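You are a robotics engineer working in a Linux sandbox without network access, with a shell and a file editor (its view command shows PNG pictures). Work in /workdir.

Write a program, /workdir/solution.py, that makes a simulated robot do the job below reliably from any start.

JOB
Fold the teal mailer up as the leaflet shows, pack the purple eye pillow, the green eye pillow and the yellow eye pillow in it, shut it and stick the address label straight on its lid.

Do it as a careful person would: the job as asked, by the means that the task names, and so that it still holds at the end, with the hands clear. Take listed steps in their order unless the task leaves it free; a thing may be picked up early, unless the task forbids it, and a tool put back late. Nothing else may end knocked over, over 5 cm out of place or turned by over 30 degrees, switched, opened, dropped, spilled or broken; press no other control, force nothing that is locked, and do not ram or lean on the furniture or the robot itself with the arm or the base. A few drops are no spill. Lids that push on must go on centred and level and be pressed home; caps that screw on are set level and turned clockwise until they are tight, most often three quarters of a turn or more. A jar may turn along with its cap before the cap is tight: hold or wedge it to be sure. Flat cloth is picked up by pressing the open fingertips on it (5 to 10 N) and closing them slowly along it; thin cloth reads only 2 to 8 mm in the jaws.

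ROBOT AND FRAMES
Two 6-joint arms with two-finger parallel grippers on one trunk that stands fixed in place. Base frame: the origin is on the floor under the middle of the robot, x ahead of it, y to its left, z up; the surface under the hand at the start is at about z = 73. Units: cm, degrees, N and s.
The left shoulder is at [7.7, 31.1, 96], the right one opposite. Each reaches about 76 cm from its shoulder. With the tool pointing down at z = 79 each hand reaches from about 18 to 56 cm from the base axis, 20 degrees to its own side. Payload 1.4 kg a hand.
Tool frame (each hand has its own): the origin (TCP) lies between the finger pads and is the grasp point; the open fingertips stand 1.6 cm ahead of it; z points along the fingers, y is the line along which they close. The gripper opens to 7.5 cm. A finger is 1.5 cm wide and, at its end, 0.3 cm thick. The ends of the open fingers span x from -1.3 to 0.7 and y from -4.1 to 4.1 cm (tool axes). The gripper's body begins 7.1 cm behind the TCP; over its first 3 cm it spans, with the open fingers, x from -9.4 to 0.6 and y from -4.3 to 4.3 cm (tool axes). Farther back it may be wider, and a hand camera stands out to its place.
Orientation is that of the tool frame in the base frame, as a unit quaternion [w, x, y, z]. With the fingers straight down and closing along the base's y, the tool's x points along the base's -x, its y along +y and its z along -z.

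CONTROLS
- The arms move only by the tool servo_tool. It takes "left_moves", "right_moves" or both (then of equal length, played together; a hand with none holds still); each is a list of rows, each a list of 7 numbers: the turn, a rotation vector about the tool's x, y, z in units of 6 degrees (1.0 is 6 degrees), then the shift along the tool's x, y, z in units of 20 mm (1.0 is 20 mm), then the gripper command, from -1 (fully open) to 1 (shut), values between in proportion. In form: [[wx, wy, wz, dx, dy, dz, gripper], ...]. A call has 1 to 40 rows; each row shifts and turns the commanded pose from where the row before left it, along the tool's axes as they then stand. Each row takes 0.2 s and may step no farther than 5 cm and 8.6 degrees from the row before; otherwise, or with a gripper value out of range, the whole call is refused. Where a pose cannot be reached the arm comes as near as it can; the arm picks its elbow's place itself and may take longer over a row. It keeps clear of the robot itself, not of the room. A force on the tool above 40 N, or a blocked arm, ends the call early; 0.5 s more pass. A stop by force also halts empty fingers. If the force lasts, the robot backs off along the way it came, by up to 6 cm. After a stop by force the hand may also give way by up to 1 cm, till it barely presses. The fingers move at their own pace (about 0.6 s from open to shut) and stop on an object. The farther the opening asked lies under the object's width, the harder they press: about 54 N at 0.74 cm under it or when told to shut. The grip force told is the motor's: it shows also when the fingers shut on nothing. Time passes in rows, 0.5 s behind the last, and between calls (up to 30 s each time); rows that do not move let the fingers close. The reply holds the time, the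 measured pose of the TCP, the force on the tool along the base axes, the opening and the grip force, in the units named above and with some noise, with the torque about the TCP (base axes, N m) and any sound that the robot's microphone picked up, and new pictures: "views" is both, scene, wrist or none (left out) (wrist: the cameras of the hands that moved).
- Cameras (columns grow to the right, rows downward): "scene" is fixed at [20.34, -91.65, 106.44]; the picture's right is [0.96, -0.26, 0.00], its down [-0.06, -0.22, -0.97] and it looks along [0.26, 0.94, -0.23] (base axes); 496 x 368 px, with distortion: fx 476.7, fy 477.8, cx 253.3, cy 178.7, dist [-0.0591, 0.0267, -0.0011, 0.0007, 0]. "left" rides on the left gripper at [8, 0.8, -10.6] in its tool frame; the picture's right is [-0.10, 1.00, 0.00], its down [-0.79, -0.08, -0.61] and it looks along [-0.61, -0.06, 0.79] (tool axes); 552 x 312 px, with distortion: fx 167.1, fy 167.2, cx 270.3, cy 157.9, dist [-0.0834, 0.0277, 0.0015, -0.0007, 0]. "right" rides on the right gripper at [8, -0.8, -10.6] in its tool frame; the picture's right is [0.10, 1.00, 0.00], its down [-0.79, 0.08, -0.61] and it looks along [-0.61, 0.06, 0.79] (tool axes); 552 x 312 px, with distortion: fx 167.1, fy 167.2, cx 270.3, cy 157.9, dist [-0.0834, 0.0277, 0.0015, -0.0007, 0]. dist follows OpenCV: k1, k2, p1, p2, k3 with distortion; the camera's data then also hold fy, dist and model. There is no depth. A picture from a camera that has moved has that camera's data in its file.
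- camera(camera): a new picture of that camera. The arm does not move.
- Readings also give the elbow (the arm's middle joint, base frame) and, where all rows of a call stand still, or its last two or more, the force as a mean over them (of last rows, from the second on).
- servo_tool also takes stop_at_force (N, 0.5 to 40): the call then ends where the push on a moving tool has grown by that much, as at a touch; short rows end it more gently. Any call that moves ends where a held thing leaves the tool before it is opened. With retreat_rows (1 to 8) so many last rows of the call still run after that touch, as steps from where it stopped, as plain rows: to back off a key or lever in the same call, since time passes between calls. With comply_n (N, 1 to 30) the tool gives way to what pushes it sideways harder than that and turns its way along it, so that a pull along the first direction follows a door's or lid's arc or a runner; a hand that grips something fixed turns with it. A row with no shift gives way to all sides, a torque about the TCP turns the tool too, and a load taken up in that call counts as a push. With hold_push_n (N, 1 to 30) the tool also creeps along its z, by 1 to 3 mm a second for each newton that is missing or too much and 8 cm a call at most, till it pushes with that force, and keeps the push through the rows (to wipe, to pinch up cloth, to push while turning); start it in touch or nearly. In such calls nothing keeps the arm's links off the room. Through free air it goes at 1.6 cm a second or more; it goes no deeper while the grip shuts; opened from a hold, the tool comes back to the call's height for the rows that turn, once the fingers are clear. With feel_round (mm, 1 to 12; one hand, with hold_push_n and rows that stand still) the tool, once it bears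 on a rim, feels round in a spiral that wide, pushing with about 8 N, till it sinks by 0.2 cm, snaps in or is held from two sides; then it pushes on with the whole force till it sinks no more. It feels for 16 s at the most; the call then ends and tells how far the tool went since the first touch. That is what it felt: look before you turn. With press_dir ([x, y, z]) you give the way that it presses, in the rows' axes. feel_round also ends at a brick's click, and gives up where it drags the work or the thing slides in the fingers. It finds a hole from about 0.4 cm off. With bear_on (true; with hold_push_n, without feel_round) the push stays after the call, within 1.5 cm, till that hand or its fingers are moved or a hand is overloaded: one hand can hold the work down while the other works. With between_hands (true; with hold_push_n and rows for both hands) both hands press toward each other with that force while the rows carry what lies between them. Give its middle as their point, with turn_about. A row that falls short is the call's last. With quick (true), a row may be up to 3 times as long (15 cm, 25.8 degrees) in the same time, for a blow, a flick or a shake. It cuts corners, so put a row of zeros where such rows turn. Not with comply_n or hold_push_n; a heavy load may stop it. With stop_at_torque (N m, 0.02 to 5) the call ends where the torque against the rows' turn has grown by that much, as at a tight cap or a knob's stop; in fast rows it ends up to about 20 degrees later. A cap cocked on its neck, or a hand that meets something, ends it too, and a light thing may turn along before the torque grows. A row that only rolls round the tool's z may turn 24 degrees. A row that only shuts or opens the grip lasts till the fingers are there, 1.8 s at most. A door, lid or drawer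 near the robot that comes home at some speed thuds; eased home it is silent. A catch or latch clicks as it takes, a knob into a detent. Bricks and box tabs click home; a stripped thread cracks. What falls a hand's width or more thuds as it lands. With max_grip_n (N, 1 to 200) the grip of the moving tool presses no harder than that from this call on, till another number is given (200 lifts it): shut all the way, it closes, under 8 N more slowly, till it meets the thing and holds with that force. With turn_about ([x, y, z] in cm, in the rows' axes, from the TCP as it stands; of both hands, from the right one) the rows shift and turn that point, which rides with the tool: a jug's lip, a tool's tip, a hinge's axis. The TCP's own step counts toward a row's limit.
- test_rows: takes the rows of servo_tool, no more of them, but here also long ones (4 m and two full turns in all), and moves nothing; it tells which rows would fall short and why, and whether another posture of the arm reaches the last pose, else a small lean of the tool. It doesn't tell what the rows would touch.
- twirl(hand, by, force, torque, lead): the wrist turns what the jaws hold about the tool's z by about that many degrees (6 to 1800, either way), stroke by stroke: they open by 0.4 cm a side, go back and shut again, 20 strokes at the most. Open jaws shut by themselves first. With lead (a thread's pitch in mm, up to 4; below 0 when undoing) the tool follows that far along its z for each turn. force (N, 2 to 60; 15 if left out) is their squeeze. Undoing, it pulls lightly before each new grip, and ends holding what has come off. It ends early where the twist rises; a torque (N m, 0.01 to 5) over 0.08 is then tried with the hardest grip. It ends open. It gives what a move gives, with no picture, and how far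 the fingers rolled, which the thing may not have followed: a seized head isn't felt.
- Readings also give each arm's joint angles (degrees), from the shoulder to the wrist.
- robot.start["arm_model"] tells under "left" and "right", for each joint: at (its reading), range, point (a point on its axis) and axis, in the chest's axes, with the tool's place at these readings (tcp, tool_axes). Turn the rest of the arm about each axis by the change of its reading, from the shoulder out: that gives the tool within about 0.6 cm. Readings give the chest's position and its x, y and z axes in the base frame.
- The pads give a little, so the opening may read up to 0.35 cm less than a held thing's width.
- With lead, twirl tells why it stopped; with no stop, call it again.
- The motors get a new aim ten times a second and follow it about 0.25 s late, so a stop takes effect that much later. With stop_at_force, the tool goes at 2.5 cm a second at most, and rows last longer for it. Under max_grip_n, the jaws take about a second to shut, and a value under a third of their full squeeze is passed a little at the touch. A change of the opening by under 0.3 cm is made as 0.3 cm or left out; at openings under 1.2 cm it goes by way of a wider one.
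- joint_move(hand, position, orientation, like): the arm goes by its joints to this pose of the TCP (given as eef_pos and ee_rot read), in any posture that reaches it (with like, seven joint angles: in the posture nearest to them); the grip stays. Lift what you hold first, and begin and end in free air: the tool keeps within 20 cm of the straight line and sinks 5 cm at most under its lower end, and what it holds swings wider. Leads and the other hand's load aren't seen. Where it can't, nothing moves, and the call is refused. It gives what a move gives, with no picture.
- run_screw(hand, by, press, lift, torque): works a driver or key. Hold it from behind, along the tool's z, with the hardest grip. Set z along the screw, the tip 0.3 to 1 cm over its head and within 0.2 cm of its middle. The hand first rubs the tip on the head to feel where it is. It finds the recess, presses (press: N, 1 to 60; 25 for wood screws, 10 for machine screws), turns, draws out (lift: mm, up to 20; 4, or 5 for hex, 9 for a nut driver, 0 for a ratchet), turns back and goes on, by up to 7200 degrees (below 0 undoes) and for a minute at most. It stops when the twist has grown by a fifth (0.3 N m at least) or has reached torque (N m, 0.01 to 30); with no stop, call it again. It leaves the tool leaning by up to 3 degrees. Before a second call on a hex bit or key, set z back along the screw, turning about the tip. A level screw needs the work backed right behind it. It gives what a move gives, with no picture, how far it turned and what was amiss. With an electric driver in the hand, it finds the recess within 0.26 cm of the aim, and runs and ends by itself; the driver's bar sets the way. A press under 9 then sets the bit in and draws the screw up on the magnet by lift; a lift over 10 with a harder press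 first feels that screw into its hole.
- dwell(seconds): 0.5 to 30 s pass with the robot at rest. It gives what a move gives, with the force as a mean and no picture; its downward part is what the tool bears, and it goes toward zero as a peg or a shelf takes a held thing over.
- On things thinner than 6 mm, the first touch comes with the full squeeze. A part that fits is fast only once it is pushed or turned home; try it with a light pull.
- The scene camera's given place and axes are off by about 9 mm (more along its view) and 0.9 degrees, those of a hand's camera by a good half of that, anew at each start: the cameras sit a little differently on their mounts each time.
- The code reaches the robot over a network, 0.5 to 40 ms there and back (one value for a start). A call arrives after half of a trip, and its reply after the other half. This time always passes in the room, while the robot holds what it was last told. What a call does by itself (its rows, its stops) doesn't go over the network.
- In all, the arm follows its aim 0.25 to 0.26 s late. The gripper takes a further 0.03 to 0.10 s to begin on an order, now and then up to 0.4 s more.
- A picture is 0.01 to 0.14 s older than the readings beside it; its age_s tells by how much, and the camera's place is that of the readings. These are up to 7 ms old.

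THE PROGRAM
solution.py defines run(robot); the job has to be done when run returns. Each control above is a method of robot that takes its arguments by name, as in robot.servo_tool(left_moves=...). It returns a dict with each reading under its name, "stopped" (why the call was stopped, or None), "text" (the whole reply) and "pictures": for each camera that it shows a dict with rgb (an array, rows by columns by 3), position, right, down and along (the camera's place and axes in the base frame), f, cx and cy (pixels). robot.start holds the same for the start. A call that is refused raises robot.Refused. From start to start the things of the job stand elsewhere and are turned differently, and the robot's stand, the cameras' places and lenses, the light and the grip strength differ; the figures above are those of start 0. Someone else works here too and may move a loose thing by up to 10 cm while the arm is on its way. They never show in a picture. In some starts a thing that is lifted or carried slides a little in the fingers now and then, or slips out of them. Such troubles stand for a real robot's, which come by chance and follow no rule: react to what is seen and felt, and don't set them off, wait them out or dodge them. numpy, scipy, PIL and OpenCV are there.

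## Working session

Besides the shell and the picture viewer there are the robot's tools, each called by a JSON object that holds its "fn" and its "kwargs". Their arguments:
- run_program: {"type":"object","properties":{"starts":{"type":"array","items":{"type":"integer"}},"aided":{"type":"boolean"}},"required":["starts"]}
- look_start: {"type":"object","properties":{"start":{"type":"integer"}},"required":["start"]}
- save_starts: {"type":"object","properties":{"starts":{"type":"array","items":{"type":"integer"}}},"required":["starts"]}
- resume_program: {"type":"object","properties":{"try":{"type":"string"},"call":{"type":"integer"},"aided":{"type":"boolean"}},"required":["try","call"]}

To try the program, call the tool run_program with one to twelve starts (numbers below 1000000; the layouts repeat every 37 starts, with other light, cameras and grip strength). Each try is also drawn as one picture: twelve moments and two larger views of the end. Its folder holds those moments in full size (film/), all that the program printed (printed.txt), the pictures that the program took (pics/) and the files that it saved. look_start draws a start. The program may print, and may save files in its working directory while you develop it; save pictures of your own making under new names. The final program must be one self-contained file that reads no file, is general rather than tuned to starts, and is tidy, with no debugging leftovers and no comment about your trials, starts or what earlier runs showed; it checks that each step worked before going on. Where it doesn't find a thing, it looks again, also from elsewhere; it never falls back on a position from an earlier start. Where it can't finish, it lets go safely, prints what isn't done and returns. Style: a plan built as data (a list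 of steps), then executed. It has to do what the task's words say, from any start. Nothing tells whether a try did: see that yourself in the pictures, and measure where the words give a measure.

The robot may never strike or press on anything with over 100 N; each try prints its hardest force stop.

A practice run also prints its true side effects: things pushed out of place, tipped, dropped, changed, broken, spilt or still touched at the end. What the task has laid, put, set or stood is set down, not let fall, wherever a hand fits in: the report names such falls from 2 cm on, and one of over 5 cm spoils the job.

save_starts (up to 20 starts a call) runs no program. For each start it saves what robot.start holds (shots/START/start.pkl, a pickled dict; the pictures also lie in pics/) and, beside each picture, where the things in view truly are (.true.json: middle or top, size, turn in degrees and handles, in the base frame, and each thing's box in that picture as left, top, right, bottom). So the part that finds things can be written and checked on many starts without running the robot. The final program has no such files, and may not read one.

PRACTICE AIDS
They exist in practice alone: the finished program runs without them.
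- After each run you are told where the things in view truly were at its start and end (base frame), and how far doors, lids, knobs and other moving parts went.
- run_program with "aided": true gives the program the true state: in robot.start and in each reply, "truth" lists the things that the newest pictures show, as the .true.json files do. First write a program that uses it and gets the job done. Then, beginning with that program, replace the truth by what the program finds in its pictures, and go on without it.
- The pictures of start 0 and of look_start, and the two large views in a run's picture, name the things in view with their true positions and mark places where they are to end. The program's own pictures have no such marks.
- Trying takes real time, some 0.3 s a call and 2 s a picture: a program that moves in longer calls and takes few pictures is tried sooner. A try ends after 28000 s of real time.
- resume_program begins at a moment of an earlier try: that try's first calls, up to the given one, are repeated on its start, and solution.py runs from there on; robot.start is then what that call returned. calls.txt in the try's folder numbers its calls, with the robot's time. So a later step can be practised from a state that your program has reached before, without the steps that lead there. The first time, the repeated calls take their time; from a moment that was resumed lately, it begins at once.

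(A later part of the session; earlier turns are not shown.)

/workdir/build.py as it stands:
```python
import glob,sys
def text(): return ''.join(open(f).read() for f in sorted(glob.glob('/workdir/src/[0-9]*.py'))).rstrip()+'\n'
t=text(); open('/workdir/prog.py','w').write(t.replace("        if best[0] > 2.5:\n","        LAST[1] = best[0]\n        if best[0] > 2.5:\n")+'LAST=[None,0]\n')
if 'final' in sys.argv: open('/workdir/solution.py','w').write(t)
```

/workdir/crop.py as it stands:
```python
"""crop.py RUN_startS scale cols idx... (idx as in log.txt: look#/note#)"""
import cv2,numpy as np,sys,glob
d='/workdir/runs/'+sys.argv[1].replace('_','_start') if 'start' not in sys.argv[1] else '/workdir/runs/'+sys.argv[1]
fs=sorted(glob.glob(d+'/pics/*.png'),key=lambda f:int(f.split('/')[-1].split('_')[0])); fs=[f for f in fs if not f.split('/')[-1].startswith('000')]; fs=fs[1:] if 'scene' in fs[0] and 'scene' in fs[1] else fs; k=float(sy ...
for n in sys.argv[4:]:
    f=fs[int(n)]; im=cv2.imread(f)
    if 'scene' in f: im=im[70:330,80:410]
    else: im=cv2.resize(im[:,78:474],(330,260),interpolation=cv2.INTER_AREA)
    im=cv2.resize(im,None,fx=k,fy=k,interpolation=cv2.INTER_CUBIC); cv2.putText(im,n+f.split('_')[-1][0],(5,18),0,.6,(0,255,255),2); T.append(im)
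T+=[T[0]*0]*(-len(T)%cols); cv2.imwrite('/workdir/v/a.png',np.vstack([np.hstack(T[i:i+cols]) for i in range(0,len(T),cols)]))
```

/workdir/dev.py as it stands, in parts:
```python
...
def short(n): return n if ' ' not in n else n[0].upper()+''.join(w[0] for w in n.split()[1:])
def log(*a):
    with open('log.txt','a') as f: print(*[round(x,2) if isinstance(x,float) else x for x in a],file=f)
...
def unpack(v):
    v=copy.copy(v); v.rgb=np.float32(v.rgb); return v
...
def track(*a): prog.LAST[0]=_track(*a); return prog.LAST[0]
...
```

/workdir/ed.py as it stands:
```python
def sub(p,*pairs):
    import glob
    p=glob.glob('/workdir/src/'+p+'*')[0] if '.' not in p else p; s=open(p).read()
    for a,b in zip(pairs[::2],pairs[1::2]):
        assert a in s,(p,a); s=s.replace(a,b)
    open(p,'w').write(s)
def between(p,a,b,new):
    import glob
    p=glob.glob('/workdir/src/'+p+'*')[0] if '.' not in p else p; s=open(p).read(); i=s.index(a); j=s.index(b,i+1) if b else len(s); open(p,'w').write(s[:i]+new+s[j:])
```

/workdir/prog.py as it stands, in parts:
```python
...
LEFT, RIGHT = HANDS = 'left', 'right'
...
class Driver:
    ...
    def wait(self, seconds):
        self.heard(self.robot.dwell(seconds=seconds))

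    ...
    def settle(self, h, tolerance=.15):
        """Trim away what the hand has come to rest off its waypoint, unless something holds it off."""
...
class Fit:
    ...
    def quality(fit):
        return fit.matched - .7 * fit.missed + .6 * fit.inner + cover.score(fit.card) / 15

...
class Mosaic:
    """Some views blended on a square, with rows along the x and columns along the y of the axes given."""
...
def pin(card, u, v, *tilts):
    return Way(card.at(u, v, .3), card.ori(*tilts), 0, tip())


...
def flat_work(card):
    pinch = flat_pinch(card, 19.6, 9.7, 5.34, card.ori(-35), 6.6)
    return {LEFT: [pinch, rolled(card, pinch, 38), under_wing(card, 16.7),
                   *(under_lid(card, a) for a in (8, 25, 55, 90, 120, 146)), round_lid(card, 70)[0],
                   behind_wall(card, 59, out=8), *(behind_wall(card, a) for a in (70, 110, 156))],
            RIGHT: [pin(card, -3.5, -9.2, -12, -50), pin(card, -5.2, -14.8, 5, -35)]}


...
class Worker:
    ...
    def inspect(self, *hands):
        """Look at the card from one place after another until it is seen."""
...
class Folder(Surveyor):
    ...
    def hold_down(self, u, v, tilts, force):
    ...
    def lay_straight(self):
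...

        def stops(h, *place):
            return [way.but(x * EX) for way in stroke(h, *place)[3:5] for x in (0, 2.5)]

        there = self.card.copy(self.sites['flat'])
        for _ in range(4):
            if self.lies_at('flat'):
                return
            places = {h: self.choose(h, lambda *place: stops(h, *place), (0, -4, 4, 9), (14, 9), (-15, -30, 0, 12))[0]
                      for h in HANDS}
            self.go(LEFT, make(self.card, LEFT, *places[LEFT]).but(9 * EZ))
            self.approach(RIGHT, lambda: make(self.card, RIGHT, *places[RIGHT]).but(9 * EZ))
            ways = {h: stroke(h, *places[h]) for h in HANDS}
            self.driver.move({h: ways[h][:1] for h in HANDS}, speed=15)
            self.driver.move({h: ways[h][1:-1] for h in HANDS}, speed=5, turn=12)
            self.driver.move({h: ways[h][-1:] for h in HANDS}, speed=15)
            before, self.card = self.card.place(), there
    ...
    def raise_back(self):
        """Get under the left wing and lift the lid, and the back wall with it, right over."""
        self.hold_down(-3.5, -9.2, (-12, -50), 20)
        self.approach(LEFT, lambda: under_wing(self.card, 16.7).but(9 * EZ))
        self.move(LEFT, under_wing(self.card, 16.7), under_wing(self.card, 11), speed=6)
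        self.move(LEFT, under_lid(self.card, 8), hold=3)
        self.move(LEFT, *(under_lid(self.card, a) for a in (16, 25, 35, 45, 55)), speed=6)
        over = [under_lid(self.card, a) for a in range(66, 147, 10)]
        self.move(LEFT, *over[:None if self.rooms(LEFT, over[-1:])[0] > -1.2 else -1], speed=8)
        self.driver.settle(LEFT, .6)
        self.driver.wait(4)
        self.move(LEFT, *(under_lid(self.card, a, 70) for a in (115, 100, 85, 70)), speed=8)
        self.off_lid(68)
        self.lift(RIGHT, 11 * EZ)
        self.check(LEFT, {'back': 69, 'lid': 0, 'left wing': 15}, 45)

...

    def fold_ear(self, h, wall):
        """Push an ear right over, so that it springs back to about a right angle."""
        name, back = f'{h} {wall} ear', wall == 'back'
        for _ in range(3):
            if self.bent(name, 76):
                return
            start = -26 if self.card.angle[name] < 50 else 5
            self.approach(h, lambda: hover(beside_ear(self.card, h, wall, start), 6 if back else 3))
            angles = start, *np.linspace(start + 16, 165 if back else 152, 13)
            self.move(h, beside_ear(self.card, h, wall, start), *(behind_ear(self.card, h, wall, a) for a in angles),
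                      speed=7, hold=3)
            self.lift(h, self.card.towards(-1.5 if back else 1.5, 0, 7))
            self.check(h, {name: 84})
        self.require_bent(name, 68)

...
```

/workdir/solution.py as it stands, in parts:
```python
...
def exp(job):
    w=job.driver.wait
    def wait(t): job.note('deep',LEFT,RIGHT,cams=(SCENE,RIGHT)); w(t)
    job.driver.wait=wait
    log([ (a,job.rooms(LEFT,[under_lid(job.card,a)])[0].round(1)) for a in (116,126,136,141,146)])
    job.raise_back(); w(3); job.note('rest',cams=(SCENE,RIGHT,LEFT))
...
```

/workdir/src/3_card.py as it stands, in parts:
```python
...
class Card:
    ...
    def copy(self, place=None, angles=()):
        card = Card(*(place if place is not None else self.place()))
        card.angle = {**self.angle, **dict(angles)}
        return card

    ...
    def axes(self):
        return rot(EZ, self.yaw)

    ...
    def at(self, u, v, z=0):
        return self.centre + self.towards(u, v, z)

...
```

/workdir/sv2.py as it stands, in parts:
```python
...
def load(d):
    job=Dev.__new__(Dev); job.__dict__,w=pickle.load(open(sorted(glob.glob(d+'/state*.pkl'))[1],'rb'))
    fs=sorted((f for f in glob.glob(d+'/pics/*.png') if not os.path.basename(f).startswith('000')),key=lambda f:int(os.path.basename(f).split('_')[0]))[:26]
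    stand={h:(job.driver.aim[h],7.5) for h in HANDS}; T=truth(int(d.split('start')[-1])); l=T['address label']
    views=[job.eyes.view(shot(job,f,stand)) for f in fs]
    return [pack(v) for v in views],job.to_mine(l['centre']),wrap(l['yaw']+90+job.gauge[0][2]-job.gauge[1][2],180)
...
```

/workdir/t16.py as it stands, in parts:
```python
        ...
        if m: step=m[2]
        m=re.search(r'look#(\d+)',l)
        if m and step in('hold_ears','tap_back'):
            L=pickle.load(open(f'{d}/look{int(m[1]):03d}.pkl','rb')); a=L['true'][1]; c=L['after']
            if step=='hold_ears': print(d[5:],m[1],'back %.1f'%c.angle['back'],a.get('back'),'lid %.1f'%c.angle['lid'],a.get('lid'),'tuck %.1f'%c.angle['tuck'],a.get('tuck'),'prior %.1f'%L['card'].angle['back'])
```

{"fn": "resume_program", "kwargs": {"try": "134_start133", "call": 100, "aided": true}}

```text
start 133: the program crashed; ended at 218 s after 35 calls; force stops 0; side effects: order box is still touched; order box front is still touched; order box right inner is still touched; picture: runs/136_start133/film.png
truly, at the start (base frame, cm): teal mailer middle [29.2, -10.7, 73.1], turned -73.0 degrees; eye pillow middle [26.7, 25.6, 73.9], turned -51.0 degrees; teal mailer inside top [29.6, -10.6, 73.3], turned -73.0 degrees; eye pillow middle [45.3, 31.1, 73.9], turned 122.0 degrees; eye pillow middle [49.4, 16.2, 73.9], turned 17.0 degrees; address label middle [51.3, -35.5, 80.5], turned -98.0 degrees; foam insert middle [31.7, 43.5, 75.3], turned -89.0 degrees; teal mailer back wall middle [38.7, -7.8, 73.1], turned to -0.0 degrees (shut 90.0, open 0.0); teal mailer front wall middle [19.8, -13.6, 73.1], turned to 0.0 degrees (shut 90.0, open 0.0); teal mailer left outer wall middle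 [25.1, 2.8, 73.1], turned to 0.0 degrees (shut 90.0, open 0.0); teal mailer right outer wall middle [33.4, -24.2, 73.1], turned to 0.0 degrees (shut 90.0, open 0.0); teal mailer left back ear middle [34.6, 5.1, 73.1], turned to 0.0 degrees (shut 90.0, open 0.0); teal mailer right back ear middle [42.6, -20.7, 73.1], turned to 0.0 degrees (shut 90.0, open 0.0); gift tray middle [31.7, 62.0, 75.1], turned -90.0 degrees; teal mailer lid middle [48.0, -4.9, 73.1], turned to -0.0 degrees (shut 90.0, open 0.0); teal mailer left wall top middle [24.0, 6.2, 73.1], turned to 0.0 degrees (shut 90.0, open 0.0)
truly, at the end (base frame, cm): teal mailer middle [30.7, -10.8, 80.3], turned -74.0 degrees; eye pillow middle [26.7, 25.6, 73.9], turned -51.0 degrees; teal mailer inside top [31.1, -10.6, 80.3], turned -74.0 degrees; eye pillow middle [52.3, 30.9, 73.9], turned 10.0 degrees; eye pillow middle [43.4, 31.6, 73.9], turned 0.0 degrees; address label middle [51.3, -35.5, 80.5], turned -98.0 degrees; teal mailer right outer wall middle [34.5, -23.8, 84.1], turned to -4.2 degrees (shut 90.0, open 0.0); teal mailer right front ear middle [25.0, -25.5, 85.4], turned to 1.3 degrees (shut 90.0, open 0.0); teal mailer right wall top middle [35.5, -27.2, 84.9], turned to 0.2 degrees (shut 90.0, open 0.0); teal mailer right inner wall middle [36.4, -30.5, 85.7], turned to -0.0 degrees (shut 90.0, open 0.0); teal mailer front wall middle [21.2, -13.2, 81.4], turned to -1.4 degrees (shut 90.0, open 0.0); teal mailer right back ear middle [42.5, -20.3, 85.6], turned to -1.1 degrees (shut 90.0, open 0.0); teal mailer back wall middle [38.9, -7.9, 81.9], turned to 58.9 degrees (shut 90.0, open 0.0); teal mailer left lid wing middle [40.8, 7.1, 85.8], turned to -0.1 degrees (shut 90.0, open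 0.0); teal mailer right lid wing middle [47.3, -15.2, 92.9], turned to 1.2 degrees (shut 90.0, open 0.0); teal mailer left inner wall middle [25.1, 8.8, 74.6], turned to 1.2 degrees (shut 90.0, open 0.0)
truly, parts that move: teal mailer back wall turns from 90 (shut) to 0 (open) degrees: -0 at the start, -0 to 83.4 on the way, 58.9 at the end; teal mailer front wall turns from 90 (shut) to 0 (open) degrees: 0 at the start, -1.4 to 0.1 on the way, -1.4 at the end; teal mailer left outer wall turns from 90 (shut) to 0 (open) degrees: 0 at the start, 0 to 1.9 on the way, 1.9 at the end; teal mailer right outer wall turns from 90 (shut) to 0 (open) degrees: 0 at the start, -4.2 to 3.4 on the way, -4.2 at the end; teal mailer left back ear turns from 90 (shut) to 0 (open) degrees: 0 at the start, -0.1 to 0.1 on the way, 0.1 at the end; teal mailer right back ear turns from 90 (shut) to 0 (open) degrees: 0 at the start, -1.4 to 0.7 on the way, -1.1 at the end; teal mailer lid turns from 90 (shut) to 0 (open) degrees: -0 at the start, -0 to 8.2 on the way, 0.9 at the end; teal mailer left wall top turns from 90 (shut) to 0 (open) degrees: 0 at the start, -0.3 to 1.5 on the way, 1.5 at the end
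Traceback (most recent call last):
  File "solution.py", line 9, in run
    def run(robot): play(robot,resume=auto(robot,134),then=exp)
                    ~~~~^^^^^^^^^^^^^^^^^^^^^^^^^^^^^^^^^^^^^^^
  File "/workdir/dev.py", line 121, in play
    if then: return then(job)
                    ~~~~^^^^^
  File "solution.py", line 8, in exp
    job.raise_back(); w(3); job.note('rest',cams=(SCENE,RIGHT,LEFT))
    ~~~~~~~~~~~~~~^^
  File "/workdir/prog.py", line 1927, in raise_back
    self.check(LEFT, {'back': 69, 'lid': 0, 'left wing': 15}, 45)
    ~~~~~~~~~~^^^^^^^^^^^^^^^^^^^^^^^^^^^^^^^^^^^^^^^^^^^^^^^^^^^
  File "/workdir/prog.py", line 1804, in check
    self.inspect(h)
    ~~~~~~~~~~~~^^^
  File "/workdir/prog.py", line 1543, in inspect
    raise Trouble('the mailer is not in sight')
prog.Trouble: the mailer is not in sight
```

```bash
cd /workdir; cut -c1-250 runs/136_start133/log.txt | head -40; cat show.py | head -30
```

```text
resume (0.19999999999998863, ('134_start133', 100))
[(116, np.float64(1.7)), (126, np.float64(1.4)), (136, np.float64(-0.3)), (141, np.float64(-1.4)), (146, np.float64(-2.5))]
   look#0 r  255/10 [ 30.8 -10.   11.8] err [ 0.   0.  -0.6]  Lw=13 
   pin err [ 0.3 -0.3 -0.1]
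   look#2 l  235/0 [30.8 -9.8 11.9] err [-0.   0.2 -0.5]  Lw=13 
   note#4 deep [ 30.5 -10.   13.4] 0 Lw=13 Rw=-14
       left err [ 0.2  0.8 -0.6] rot [1.9 0.6 1.8] o 2.57 F [ 2. 10.  5.] q [ 49.  34. 164. -84.  71. -35.]
       right err [ 0.2 -0.3 -0.2] rot [-0.5 -0.4  0. ] o 0.0 F [-1. -4. 21.]
    STOP stopped in row 6 (left hand): the held thing left the tool; the comman of 10
   look#6 l UNSEEN 25/147 [30.8 -9.8 11.9] err [-0.2  0.9 -5.5] tilt 18 Lw=1(15) Ro=-4(0) 
   look#8 l UNSEEN 45/187 [30.8 -9.8 11.9] err [-0.1  1.  -4.5] tilt 18 Lw=-0(15) Ro=-4(0) 
   look#10 l UNSEEN 38/173 [30.8 -9.8 11.9] err [-0.1  1.  -4.5] tilt 18 back=59(69) Lw=-0(15) Ro=-4(0) 
   look#12 l UNSEEN 21/210 [30.8 -9.8 11.9] err [-0.1  1.  -4.5] tilt 18 back=59(69) Lw=-0(15) Ro=-4(0) 
"""show.py RUN_S cols idx... : looks with the fitted model drawn (first view, or idx:view)"""
from dev import *; from viz import *
T=[]; d='/workdir/runs/'+sys.argv[1].replace('_','_start')
for a in sys.argv[3:]:
    n,i=(a+':0').split(':')[:2]; L=pickle.load(open(f'{d}/look{int(n):03d}.pkl','rb')); v=unpack(L['views'][int(i)]); v.p,v.R=L['fitted'][int(i)]
    im=draw(L['after'],v); cv2.putText(im,a,(5,30),0,1,(0,255,255),2); T.append(im)
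sheet(T,int(sys.argv[2]),(690,390))
```

```bash
cd /workdir; python3 crop.py 136_133 1.4 3 3 4 5 7 9 13; ls runs/136_start133/film | head -20
```

```text
00_170s.png
01_170s.png
02_172s.png
03_179s.png
04_190s.png
05_192s.png
06_203s.png
07_208s.png
08_213s.png
09_215s.png
10_218s.png
11_218s.png
```

View /workdir/v/a.png

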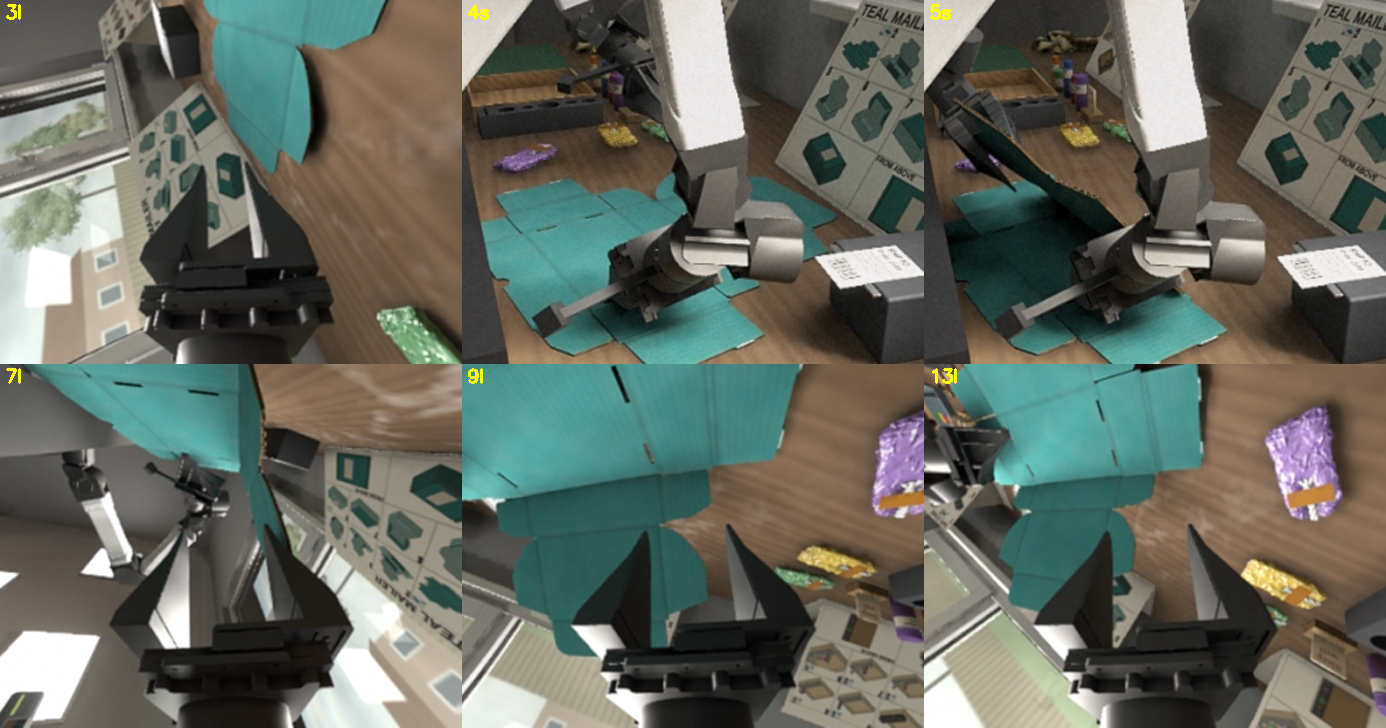

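```bash
cd /workdir; sed -n 1,64p src/3_card.py; python3 - <<'E'
from dev import *
L=pickle.load(open('runs/134_start133/look039.pkl','rb')); c=L['after']; T=[]
for f in ('037','039'):
    L=pickle.load(open(f'runs/134_start133/look{f}.pkl','rb')); v=unpack(L['views'][0]); v.p,v.R=L['fitted'][0]
    m=Mosaic([v],c.at(0,-8,.15),9,.03,c.axes()); im=np.uint8(np.clip((np.exp(m.light)-10)*1.5,0,255))[::-1,::-1,::-1].copy()
    for u,w in((-3.5,-9.2),(0,-8),(-6.65,-10.8)): cv2.circle(im,(int(300-(w+8)/.03),int(300-u/.03)),4,(0,0,255),1)
    T.append(im)
cv2.imwrite('v/a.png',np.hstack(T))
E
grep -h -A4 "3.1 raise_back" runs/134_*/log.txt | grep "pin err" | tr '\n' ' '
```

```text
# ---------------------------------------------------------------- the mailer

def card_panels():
    """Parent, a point of the crease, the direction away from it and the outline of each panel of the flat card.

    The origin is the middle of the base; u runs from its front to its back and v to the left.
    """
    def mirrored(half):
        return half + [(u, -v) for u, v in half[::-1]]

    panels = {'base': (None, None, None, mirrored([(-6.65, 10.8), (6.65, 10.8)])),
              'front': ('base', (-6.65, 0), (-1, 0), mirrored([(-6.65, 10.45), (-13.12, 10.45)])),
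              'back': ('base', (6.65, 0), (1, 0), mirrored([(6.65, 10.45), (13.16, 10.45)])),
              'lid': ('back', (13.16, 0), (1, 0), mirrored([(13.16, 9.7), (26.1, 9.7)])),
              'tuck': ('lid', (26.1, 0), (1, 0), mirrored([(26.1, 9.3), (30.3, 9.1), (31.28, 8.67), (31.88, 7.6)]))}
    ear = [(6.9, 10.5), (6.9, 16.1), (7.3, 16.52), (11.3, 16.52), (12.78, 14.1), (12.92, 10.5)]
    wing = [(13.3, 9.7), (14.3, 11.88), (16.5, 13.82), (18.7, 15.04), (23.3, 15.04), (25.2, 9.7)]
    for h, k in SIDE.items():
        for name, parent, v, outline in (
                ('front ear', 'front', 10.5, [(-u, v) for u, v in ear]), ('back ear', 'back', 10.5, ear),
                ('outer', 'base', 10.8, [(-6.7, 10.8), (-6.7, 17.33), (6.7, 17.33), (6.7, 10.8)]),
                ('top', f'{h} outer', 17.33, [(-6.43, 17.33), (-6.43, 18.01), (6.43, 18.01), (6.43, 17.33)]),
                ('inner', f'{h} top', 18.01, [(-6.43, 18.01), (-6.18, 24.27), (6.18, 24.27), (6.43, 18.01)]),
                ('wing', 'lid', 9.7, wing)):
            panels[f'{h} {name}'] = parent, (0, k * v), (0, k), [(u, k * v) for u, v in outline]
    return panels


def outline_samples():
    """Points along the panels' edges: their panel, place, outward direction and the crease that they lie on."""
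    samples = []
    for i, (name, (_, _, _, outline)) in enumerate(PANELS.items()):
        outline = vec(*outline)
        for a, b in zip(outline, np.roll(outline, -1, 0)):
            length, along = norm(b - a), unit(b - a)
            out = vec(along[1], -along[0]) * np.sign((a - outline.mean(0)) @ vec(along[1], -along[0]))
            on = [j for j, (other, (parent, point, away, _)) in enumerate(PANELS.items())
                  if parent and name in (parent, other) and abs(out @ away) > .99 and abs((a - point) @ away) < .2]
            for t in np.linspace(.4, length - .4, int(length / .7)) if length > 1.2 else ():
                u, v = a + t * along
                notch_or_tab = u < -13 and abs(v) < 1.4 or abs(v) > 24 and 2.1 < abs(u) < 5
                if not notch_or_tab:
                    samples.append((i, (u, v, 0), (*out, 0), on[0] if on else -1))
    return [np.array(column) for column in zip(*samples)]


def panel_grid(outline):
    outline = np.float32(outline)
    us, vs = (np.linspace(a, b, int((b - a) / .7) + 2) for a, b in zip(outline.min(0), outline.max(0)))
    return vec(*[(u, v, 0) for u in us for v in vs if cv2.pointPolygonTest(outline, (float(u), float(v)), True) > -.1])


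def ancestors(name):
    return [name] + ancestors(PANELS[name][0]) if name else []


PANELS = card_panels()
NAMES = list(PANELS)
CORNERS = vec(*[[(*o[min(i, len(o) - 1)], 0) for i in range(8)] for *_, o in PANELS.values()])
CARRIES = np.array([[hinge in ancestors(name) for hinge in NAMES] for name in NAMES])
GRIDS = {name: panel_grid(panel[3]) for name, panel in PANELS.items()}
EDGE_PANEL, EDGE_POINT, EDGE_OUT, EDGE_CREASE = outline_samples()


   pin err [-0.1 -0.2 -0.4]    pin err [-0.1 -0.1 -0.4]    pin err [-0.3 -0.1 -0.3]    pin err [-0.2 -0.3 -0.5]    pin err [ 0.1 -0.6 -0.7]    pin err [ 0.3 -0.3 -0.1]    pin err [ 0.2 -0.2 -0.2]    pin err [-0.1 -0.1 -0.3]    pin err [ 0.2 -0.1 -0.1]    pin err [-0.1 -0.4 -0.3]    pin err [-0.1 -0.2 -0.3]    pin err [ 0.2 -0.2 -0.5]    pin err [-0.  -0.3 -0.6] 
```

View /workdir/v/a.png

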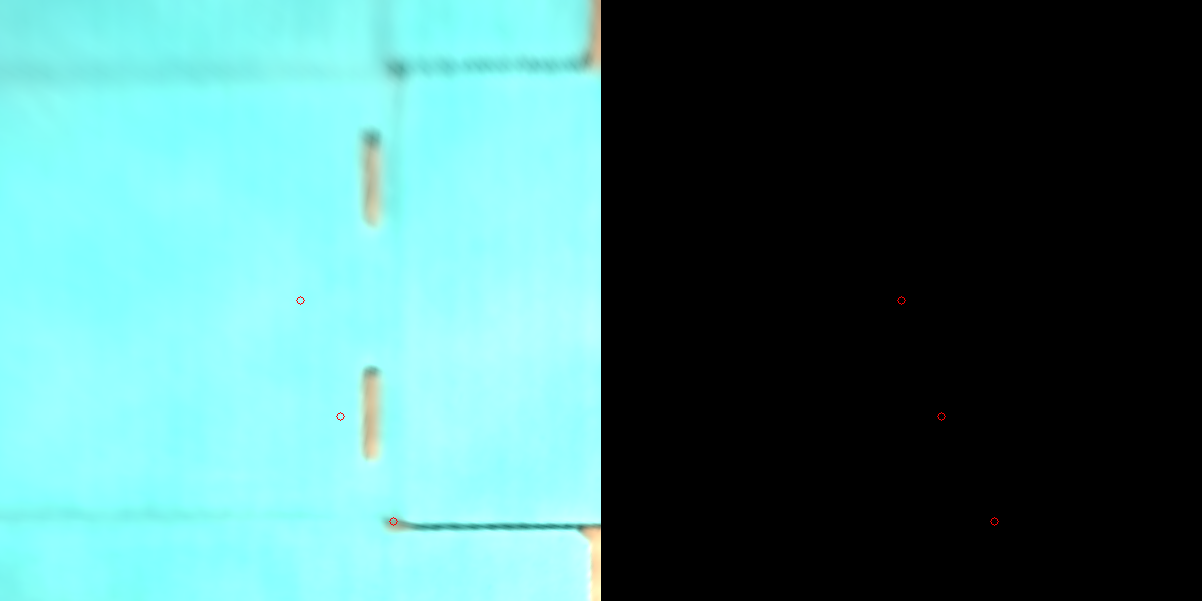

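```bash
cd /workdir; cat > e6.py <<'E'
from ed import *
sub('8b',"""        self.driver.settle(LEFT, .6)
        self.driver.wait(4)
""","","self.hold_down(-3.5, -9.2, (-12, -50), 20)","self.hold_down(-5.1, -9, (-12, -50), 20)","(0, -4, 4, 9), (14, 9), (-15","(0, -4, 4, 9), (14, 8), (-15")
sub('7a',"pin(card, -3.5, -9.2, -12, -50)","pin(card, -5.1, -9, -12, -50)")
E
PYTHONPATH=. python3 e6.py; python3 build.py; python3 show.py 134_35 2 94 94:1 122 107:1; sed -n 60,268p src/4_sight.py
```

```text
        """A coarse fan of rays, each with +1 if it shows teal, -1 if it shows something else, 0 if unknown."""
        if self.coarse is None:
            step = 3 if self.focus[0] > 250 else 4
            pixels = np.mgrid[2:self.size[0] - 2:step, 2:self.size[1] - 2:step].transpose(1, 2, 0)
            rgb, rays = sample(self.rgb, pixels).reshape(-1, 3), self.rays(pixels)
            vote = np.clip((tealness(rgb) - .14) / .12, -1, 1)
            vote[(rgb.min(1) > 235) | (rgb.max(1) < 14) | self.hidden(rays, 999) & (vote < .99)] = 0
            self.coarse = rays[vote != 0], vote[vote != 0]
        return self.coarse


def pierced(corners, eye, rays):
    """For each ray from the eye, which of the panels it passes through."""
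    spokes = corners - eye
    fences = np.cross(spokes, np.roll(spokes, -1, 1))
    fences *= np.sign((fences.sum(1) * spokes.mean(1)).sum(-1))[:, None, None]
    inside = np.float32(fences.reshape(-1, 3)) @ np.float32(rays.T) >= 0
    return inside.reshape(len(corners), 8, -1).all(1).T


def depth(corners, normals, eye, rays):
    """How far each ray runs to the card, and the panel that it meets."""
    reach = ((corners[:, 0] - eye) * normals).sum(1) / (rays @ normals.T + 1e-9)
    reach = np.where(pierced(corners, eye, rays), reach, np.inf)
    return reach.min(1), reach.argmin(1)


class Cover:
    """Scores how well a card covers what is teal around a place, and nothing else."""

    def __init__(self, views, around, radius):
        self.fans = []
        for view in views:
            rays, votes = view.evidence()
            near = norm(np.cross(rays, around - view.p)) < radius
            self.fans.append((view.p, rays[near], votes[near]))

    def score(self, card):
        corners = card.corners()
        return sum(votes @ pierced(corners, eye, rays).any(1) for eye, rays, votes in self.fans if len(rays))

    def best_place(self, card, step):
        start = card.place()
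        found = minimize(lambda place: -self.score(card.copy(place)), start, method='Nelder-Mead',
                         options={'initial_simplex': start + np.r_[[ZERO], np.diag([step, step, 3 * step])],
                                  'xatol': .15, 'fatol': 5, 'maxfev': 90})
        return card.copy(found.x)

    def best_angle(self, card, name, low, high):
        """The crease's angle by the outline; it stays as it is unless another is clearly better."""
        angles = np.r_[card.angle[name], np.arange(low, high, 4.)]
        scores = vec(*[self.score(card.copy(angles={name: a})) for a in angles])
        return angles[(scores - np.abs(angles - angles[0]) * .25 - 3 * (angles != angles[0])).argmax()]


def visible_edges(card, view):
    """The card's edges as a view should show them: pixel, normal, whether card lies beyond, and derivatives."""
    frames, corners = card.frames(), card.corners()
    R, t = (np.array(a) for a in zip(*frames.values()))
    points, out = t[EDGE_PANEL] + apply(R[EDGE_PANEL], EDGE_POINT), apply(R[EDGE_PANEL], EDGE_OUT)
    sight, normal = unit(points - view.p), R[EDGE_PANEL, :, 2]
    bent = np.abs(vec(*card.angle.values(), 90))[EDGE_CREASE] > 25
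    keep = bent & view.shows(points)
    keep[keep] = depth(corners, R[..., 2], view.p, sight[keep])[0] > norm(points[keep] - view.p) - .25
    points, out, sight, normal, panel = (a[keep] for a in (points, out, sight, normal, EDGE_PANEL))
    facing, distance = (normal * sight).sum(1), norm(points - view.p)
    across = unit(np.cross(np.cross(normal, out), sight))
    across *= np.sign((across * out).sum(1))[:, None]
    points = points - normal * (np.sign(facing) * np.where((out * sight).sum(1) < 0, .05, .12))[:, None]
    gap = np.maximum(.3, 2.5 * distance / view.focus[0])[:, None]
    beyond, met = depth(corners, R[..., 2], view.p, unit(points + gap * across - view.p))
    within = depth(corners, R[..., 2], view.p, unit(points - gap * across - view.p))[0]
    backed = np.isfinite(beyond)
    flush = backed & (np.abs((R[met, :, 2] * normal).sum(1)) > .9)
    keep = np.isfinite(within) & ~flush & (np.abs(facing) > .08)
    points, across, panel, backed, tangent = (a[keep] for a in (points, across, panel, backed, np.cross(normal, out)))
    pixels = view.project(points)
    slope = np.stack([view.project(points + 1e-3 * e) - pixels for e in np.eye(3)], -1) * 1e3
    normals = unit(apply(slope, tangent))[:, ::-1] * (1, -1)
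    normals *= np.sign((normals * apply(slope, across)).sum(1))[:, None]
    gradient = apply(flip(slope), normals)

    def turning(about):
        return np.radians(np.cross(points - about, gradient))

    by_card = [gradient[:, 0], gradient[:, 1], turning(card.centre)[:, 2]]
    for i, (name, (_, point, away, _)) in list(enumerate(PANELS.items()))[1:]:
        by_card.append(CARRIES[panel, i] * (turning(t[i] + R[i] @ vec(*point, 0)) @ R[i] @ vec(away[1], -away[0], 0)))
    return pixels, normals, backed, np.column_stack(by_card), -np.c_[gradient, turning(view.p)]


def find_edges(view, pixels, normals, backed, doubt):
    """How far along its normal each edge is found, whether it is, and whether it is lost in glare."""
    reach = int(min(3 * doubt.max(initial=0), 45)) + 6
    s = np.arange(-reach, reach + .1, .5)
    rgb = sample(view.rgb, pixels[:, None] + normals[:, None] * s[:, None])
    teal, shade = tealness(rgb), np.log(rgb[..., 1] + 12)
    inner, outer = np.minimum(teal[:, :-12], teal[:, 2:-10]), teal[:, 10:-2]
    rim = np.clip((teal[:, 4:-8] - teal[:, 8:-4]) / (np.abs(inner) + .3), 0, 2) * (outer < .5 * inner - .03)
    flutes = np.minimum(teal[:, :-12], teal[:, 12:]) - teal[:, 6:-6]
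    fold = np.clip(np.maximum(np.abs(shade[:, 4:-8] - shade[:, 8:-4]), flutes) * 2, 0, 2)
    strength = np.where(backed[:, None], fold, rim) * (inner > .12)
    score = np.minimum(strength, .5 + .2 * strength) * np.exp(-.5 * (s[6:-6] / (1.5 * doubt[:, None] + 1.5)) ** 2)
    rows, best = np.arange(len(pixels))[:, None], score.argmax(1)[:, None]
    mixed = np.where(backed[:, None], rgb[..., 1], rgb[..., 1] + rgb[..., 2] - 2 * rgb[..., 0])
    mixed = mixed[rows, best + 6 + np.arange(-4, 5)]
    share = np.clip((mixed - mixed[:, -1:]) / (mixed[:, :1] - mixed[:, -1:] + 1e-6), 0, 1)
    glare = rgb[:, 2 * reach - 4].min(1) > 225
    return s[best[:, 0] + 6] + (share.sum(1) - 4.5) * .5, score.max(1) > .15, glare


class Fit:
    """Fits the card's place and creases, and the poses of the cameras, to the edges in some views."""

    def __init__(self, card, views, spread):
        """spread: how far x, y, yaw and each crease may be off."""
        n = len(spread)
        prior = np.diag(np.r_[np.square(spread), np.zeros(6 * len(views))])
        for i, view in enumerate(views):
            prior[n + 6 * i:n + 6 * i + 6, n + 6 * i:n + 6 * i + 6] = view.covariance
        x, covariance, stiffness = np.zeros(len(prior)), prior, np.linalg.inv(prior)
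        for loose in (0, .25, .08, .02, .005, 0, 0):
            self.pose(card, views, x)
            J, offset, noise, doubt, backed, found, glare = self.observe(n, covariance + loose * prior)
            use = found & (~backed | (doubt < 3))
            step = np.zeros(len(x))
            for width in (1.5, .7, .3, .15):
                miss = offset - J @ step
                weight = use / (1 + (miss / (.8 + width * doubt)) ** 2) ** 2 / noise
                self.information = J.T @ (J * weight[:, None])
                covariance = np.linalg.inv(self.information + stiffness)
                step = covariance @ (J.T @ (weight * offset) - stiffness @ x)
            x = x + step
        self.pose(card, views, x)
        self.covariance, self.errors = covariance, x[n:].reshape(-1, 6)
        self.doubt = dict(zip(['x', 'y', 'yaw'] + NAMES[1:], np.sqrt(np.diag(covariance))))
        good = found & (np.abs(miss) < 1.5)
        self.matched = (good & ~backed).sum()
        self.missed = (~backed & ~good & ~glare).sum()
        self.share = self.matched / max(self.matched + self.missed, 1)
        self.inner = np.where(found & (np.abs(miss) < 3), 1, -1) @ backed

    def pose(self, card, views, x):
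        n = len(NAMES) + 2
        self.card = card.copy(card.place() + x[:3], {name: card.angle[name] + d for name, d in zip(NAMES[1:], x[3:])})
        self.views = [view.moved(error) for view, error in zip(views, x[n:].reshape(-1, 6))]

    def observe(self, n, covariance):
        parts = []
        for i, view in enumerate(self.views):
            pixels, normals, backed, by_card, by_camera = visible_edges(self.card, view)
            J = np.zeros((len(pixels), len(covariance)))
            J[:, :n], J[:, n + 6 * i:n + 6 * i + 6] = by_card, by_camera
            doubt = np.sqrt(((J @ covariance) * J).sum(1))
            offset, *flags = find_edges(view, pixels, normals, backed, doubt) if len(J) else (doubt, backed, backed)
            noise = 4 * (.4 ** 2 + (.06 * norm(by_camera[:, :3])) ** 2) * (1 + 3 * backed)
            parts.append((J, offset, noise, doubt, backed, *flags))
        return [np.concatenate(column) for column in zip(*parts)]


def card_spread(shift, turn, creases=(), others=.01):
    return np.r_[shift, shift, turn, [dict(creases).get(name, others) for name in NAMES[1:]]]


def track(cards, views, unsure):
    """The best fit from some guesses of a card that may have moved; `unsure` tells how far the creases may be off."""
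    card = cards[0]
    cover, spread = Cover(views, card.at(4, 0, 4), 42), card_spread(.6, 2.5, unsure, .7)

    def rebent(guess, more=0):
        for name in NAMES:
            doubt = unsure.get(name, -more) + more
            if doubt > 7:
                low, high = np.clip(guess.angle[name] + vec(-8, 5) * doubt, -20, 178)
                guess = guess.copy(angles={name: cover.best_angle(guess, name, low, high)})
        return guess

    def quality(fit):
        return fit.matched - .7 * fit.missed + .6 * fit.inner + cover.score(fit.card) / 15

    fits = [Fit(guess, views, spread) for guess in (*cards, rebent(card))]
    best = max(fits, key=lambda fit: quality(fit) + 12 * (fit is fits[0]))
    if best.share < .8:
        starts = [card.copy(card.place() + (x, y, 0)) for x in (0, -6, 6) for y in (0, -6, 6)]
        moved = cover.best_place(max(starts, key=cover.score), 2)
        wide = card_spread(1, 4, {name: doubt + 3 for name, doubt in unsure.items()}, 1)
        guesses = card, moved, rebent(card, 6), rebent(moved, 6)
        other = max((Fit(guess, views, wide) for guess in guesses), key=quality)
        best = other if quality(other) > quality(best) + 10 else best
    return best


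def find_flat(views):
    """Search the whole table for the flat card; None if no teal is in sight."""
    spots = []
    for view in views:
        rays, votes = view.evidence()
        rays = rays[(votes > .5) & (rays[:, 2] < -.2)]
        spots += list((view.p + rays * ((TABLE - view.p[2]) / rays[:, 2:]))[:, :2])
    spots = vec(*[s for s in spots if 5 < s[0] < 65 and abs(s[1]) < 55])
    if len(spots) < 50:
        return None
    x, y = np.median(spots, 0)
    cover = Cover(views, vec(x, y, TABLE), 50)
    guesses = [Card(x + dx, y + dy, yaw) for dx in (-10, -3, 4) for dy in (-8, 0, 8) for yaw in range(-60, 61, 20)]
    guesses = sorted(guesses, key=cover.score)[-2:]
    return max((cover.best_place(card, 3) for card in guesses), key=cover.score)
```

View /workdir/v/a.png

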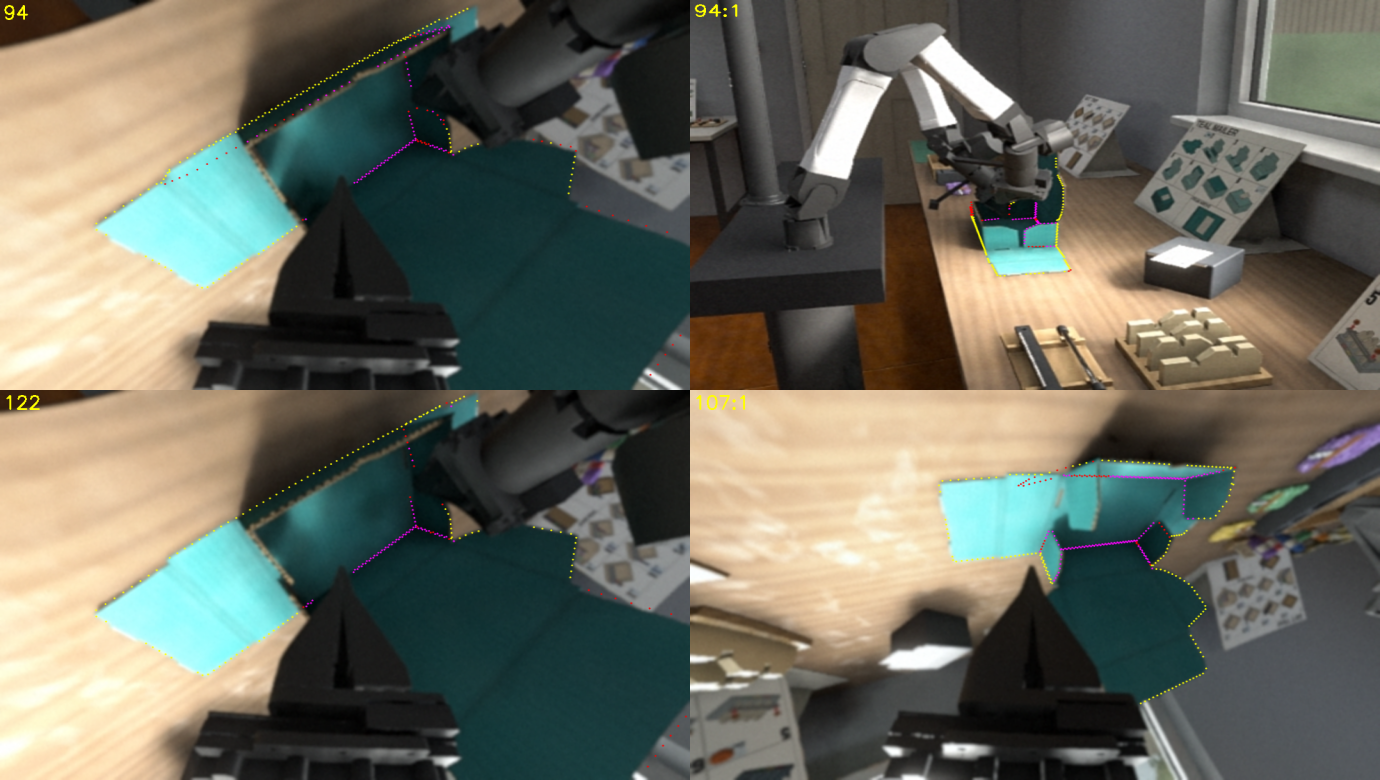

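```bash
cd /workdir; cat > t21.py <<'E'
from dev import *
import inspect
src=inspect.getsource(prog._track if hasattr(prog,'_track') else sys.modules['dev']._track).replace("    best = max(fits,","    return [(quality(f),f.card.angle) for f in fits]\n    best = max(fits,")
ns=dict(vars(prog)); exec(src,ns); out=[]
for d in sorted(glob.glob('runs/124_*')+glob.glob('runs/134_*')):
    step=None
    for l in open(d+'/log.txt'):
        m=re.match(r'\[\d+\] t=\d+ \S+ (\w+) ?(\w*) ?(\w*)',l)
        if m: step=m.groups()
        m=re.match(r'   look#(\d+)',l)
        if m and step[0]=='fold_ear':
            L=pickle.load(open(f'{d}/look{int(m[1]):03d}.pkl','rb')); name=f'{step[1]} {step[2]} ear'
            if L.get('rivals') and L['card'].angle[name]==84:
                r=ns['track']([L['card'],L['card'].copy(angles=L['rivals'][-1])],list(map(unpack,L['views'])),L['unsure'])
                out.append((short(name),round(r[0][0]-r[1][0]),L['true'][1].get(name),d[5:]))
for n in ('Lbe','Lfe','Rbe','Rfe'):
    print(n,sorted(o[1] for o in out if o[0]==n),'true<70:',[o for o in out if o[0]==n and o[2] is not None and o[2]<70])
E
python3 t21.py
```

```text
Lbe [23, 29, 32, 56, 57, 64, 66, 67, 68, 70, 74, 75, 78, 80, 84, 85, 86, 86, 86, 90, 92, 92, 98, 99] true<70: []
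Lfe [-11, -6, -2, -1, 1, 2, 3, 4, 4, 4, 5, 6, 7, 9, 11, 13, 15, 16, 16, 17, 17, 19, 20, 21, 21] true<70: []
Rbe [34, 38, 40, 40, 40, 44, 48, 49, 49, 50, 53, 58, 79, 83, 87, 89, 91, 98, 103, 105, 107, 107, 113, 127] true<70: []
Rfe [-83, -51, -49, -33, -30, -29, -21, -18, -17, -11, 0, 1, 1, 3, 4, 5, 5, 7, 7, 8, 9, 10, 11, 12, 13, 14, 16, 17, 18, 18, 19, 19, 21, 39, 39, 64] true<70: []
```

```bash
cd /workdir; cat > t22.py <<'E'
from dev import *
out=[]
for d in sorted(glob.glob('runs/124_*')+glob.glob('runs/134_*')):
    step=None
    for l in open(d+'/log.txt'):
        m=re.match(r'\[\d+\] t=\d+ \S+ (\w+) ?(\w*) ?(\w*)',l)
        if m: step=m.groups()
        m=re.match(r'   look#(\d+)',l)
        if m and step[0]=='fold_ear':
            L=pickle.load(open(f'{d}/look{int(m[1]):03d}.pkl','rb')); name=f'{step[1]} {step[2]} ear'; after=bool(L.get('rivals')) and L['card'].angle[name]==84
            if (after and step[2]=='front') or (not after and '134' in d and L['card'].angle[name]<30):
                f=track([L['card'].copy(angles={name:84})],list(map(unpack,L['views'])),{**L['unsure'],name:10})
                out.append((short(name)+('+' if after else '-'),round(f.card.angle[name])))
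for n in sorted({o[0] for o in out}): print(n,sorted(o[1] for o in out if o[0]==n))
E
python3 t22.py
```

```text
Lbe- [-17, -15, -14, -14, -14, -13, -13, -13, -13, -11, -11, 15]
Lfe+ [81, 83, 83, 84, 84, 84, 84, 84, 84, 84, 84, 84, 84, 84, 84, 84, 84, 84, 85, 85, 86, 86, 86, 87, 87]
Lfe- [81, 83, 83, 84, 84, 84, 84, 84, 85, 85, 86, 91]
Rbe- [-17, -16, -14, -14, -13, -12, -12, -12, -11, -11, -10, -9]
Rfe+ [72, 79, 80, 80, 80, 81, 82, 83, 83, 83, 84, 84, 84, 84, 84, 84, 84, 84, 84, 84, 84, 84, 85, 85, 85, 85, 85, 85, 85, 85, 87, 87, 88, 88, 89, 90]
Rfe- [74, 81, 84, 84, 84, 84, 86, 86, 87, 87, 87, 87, 87, 88, 88, 88, 89, 90, 92, 99]
```

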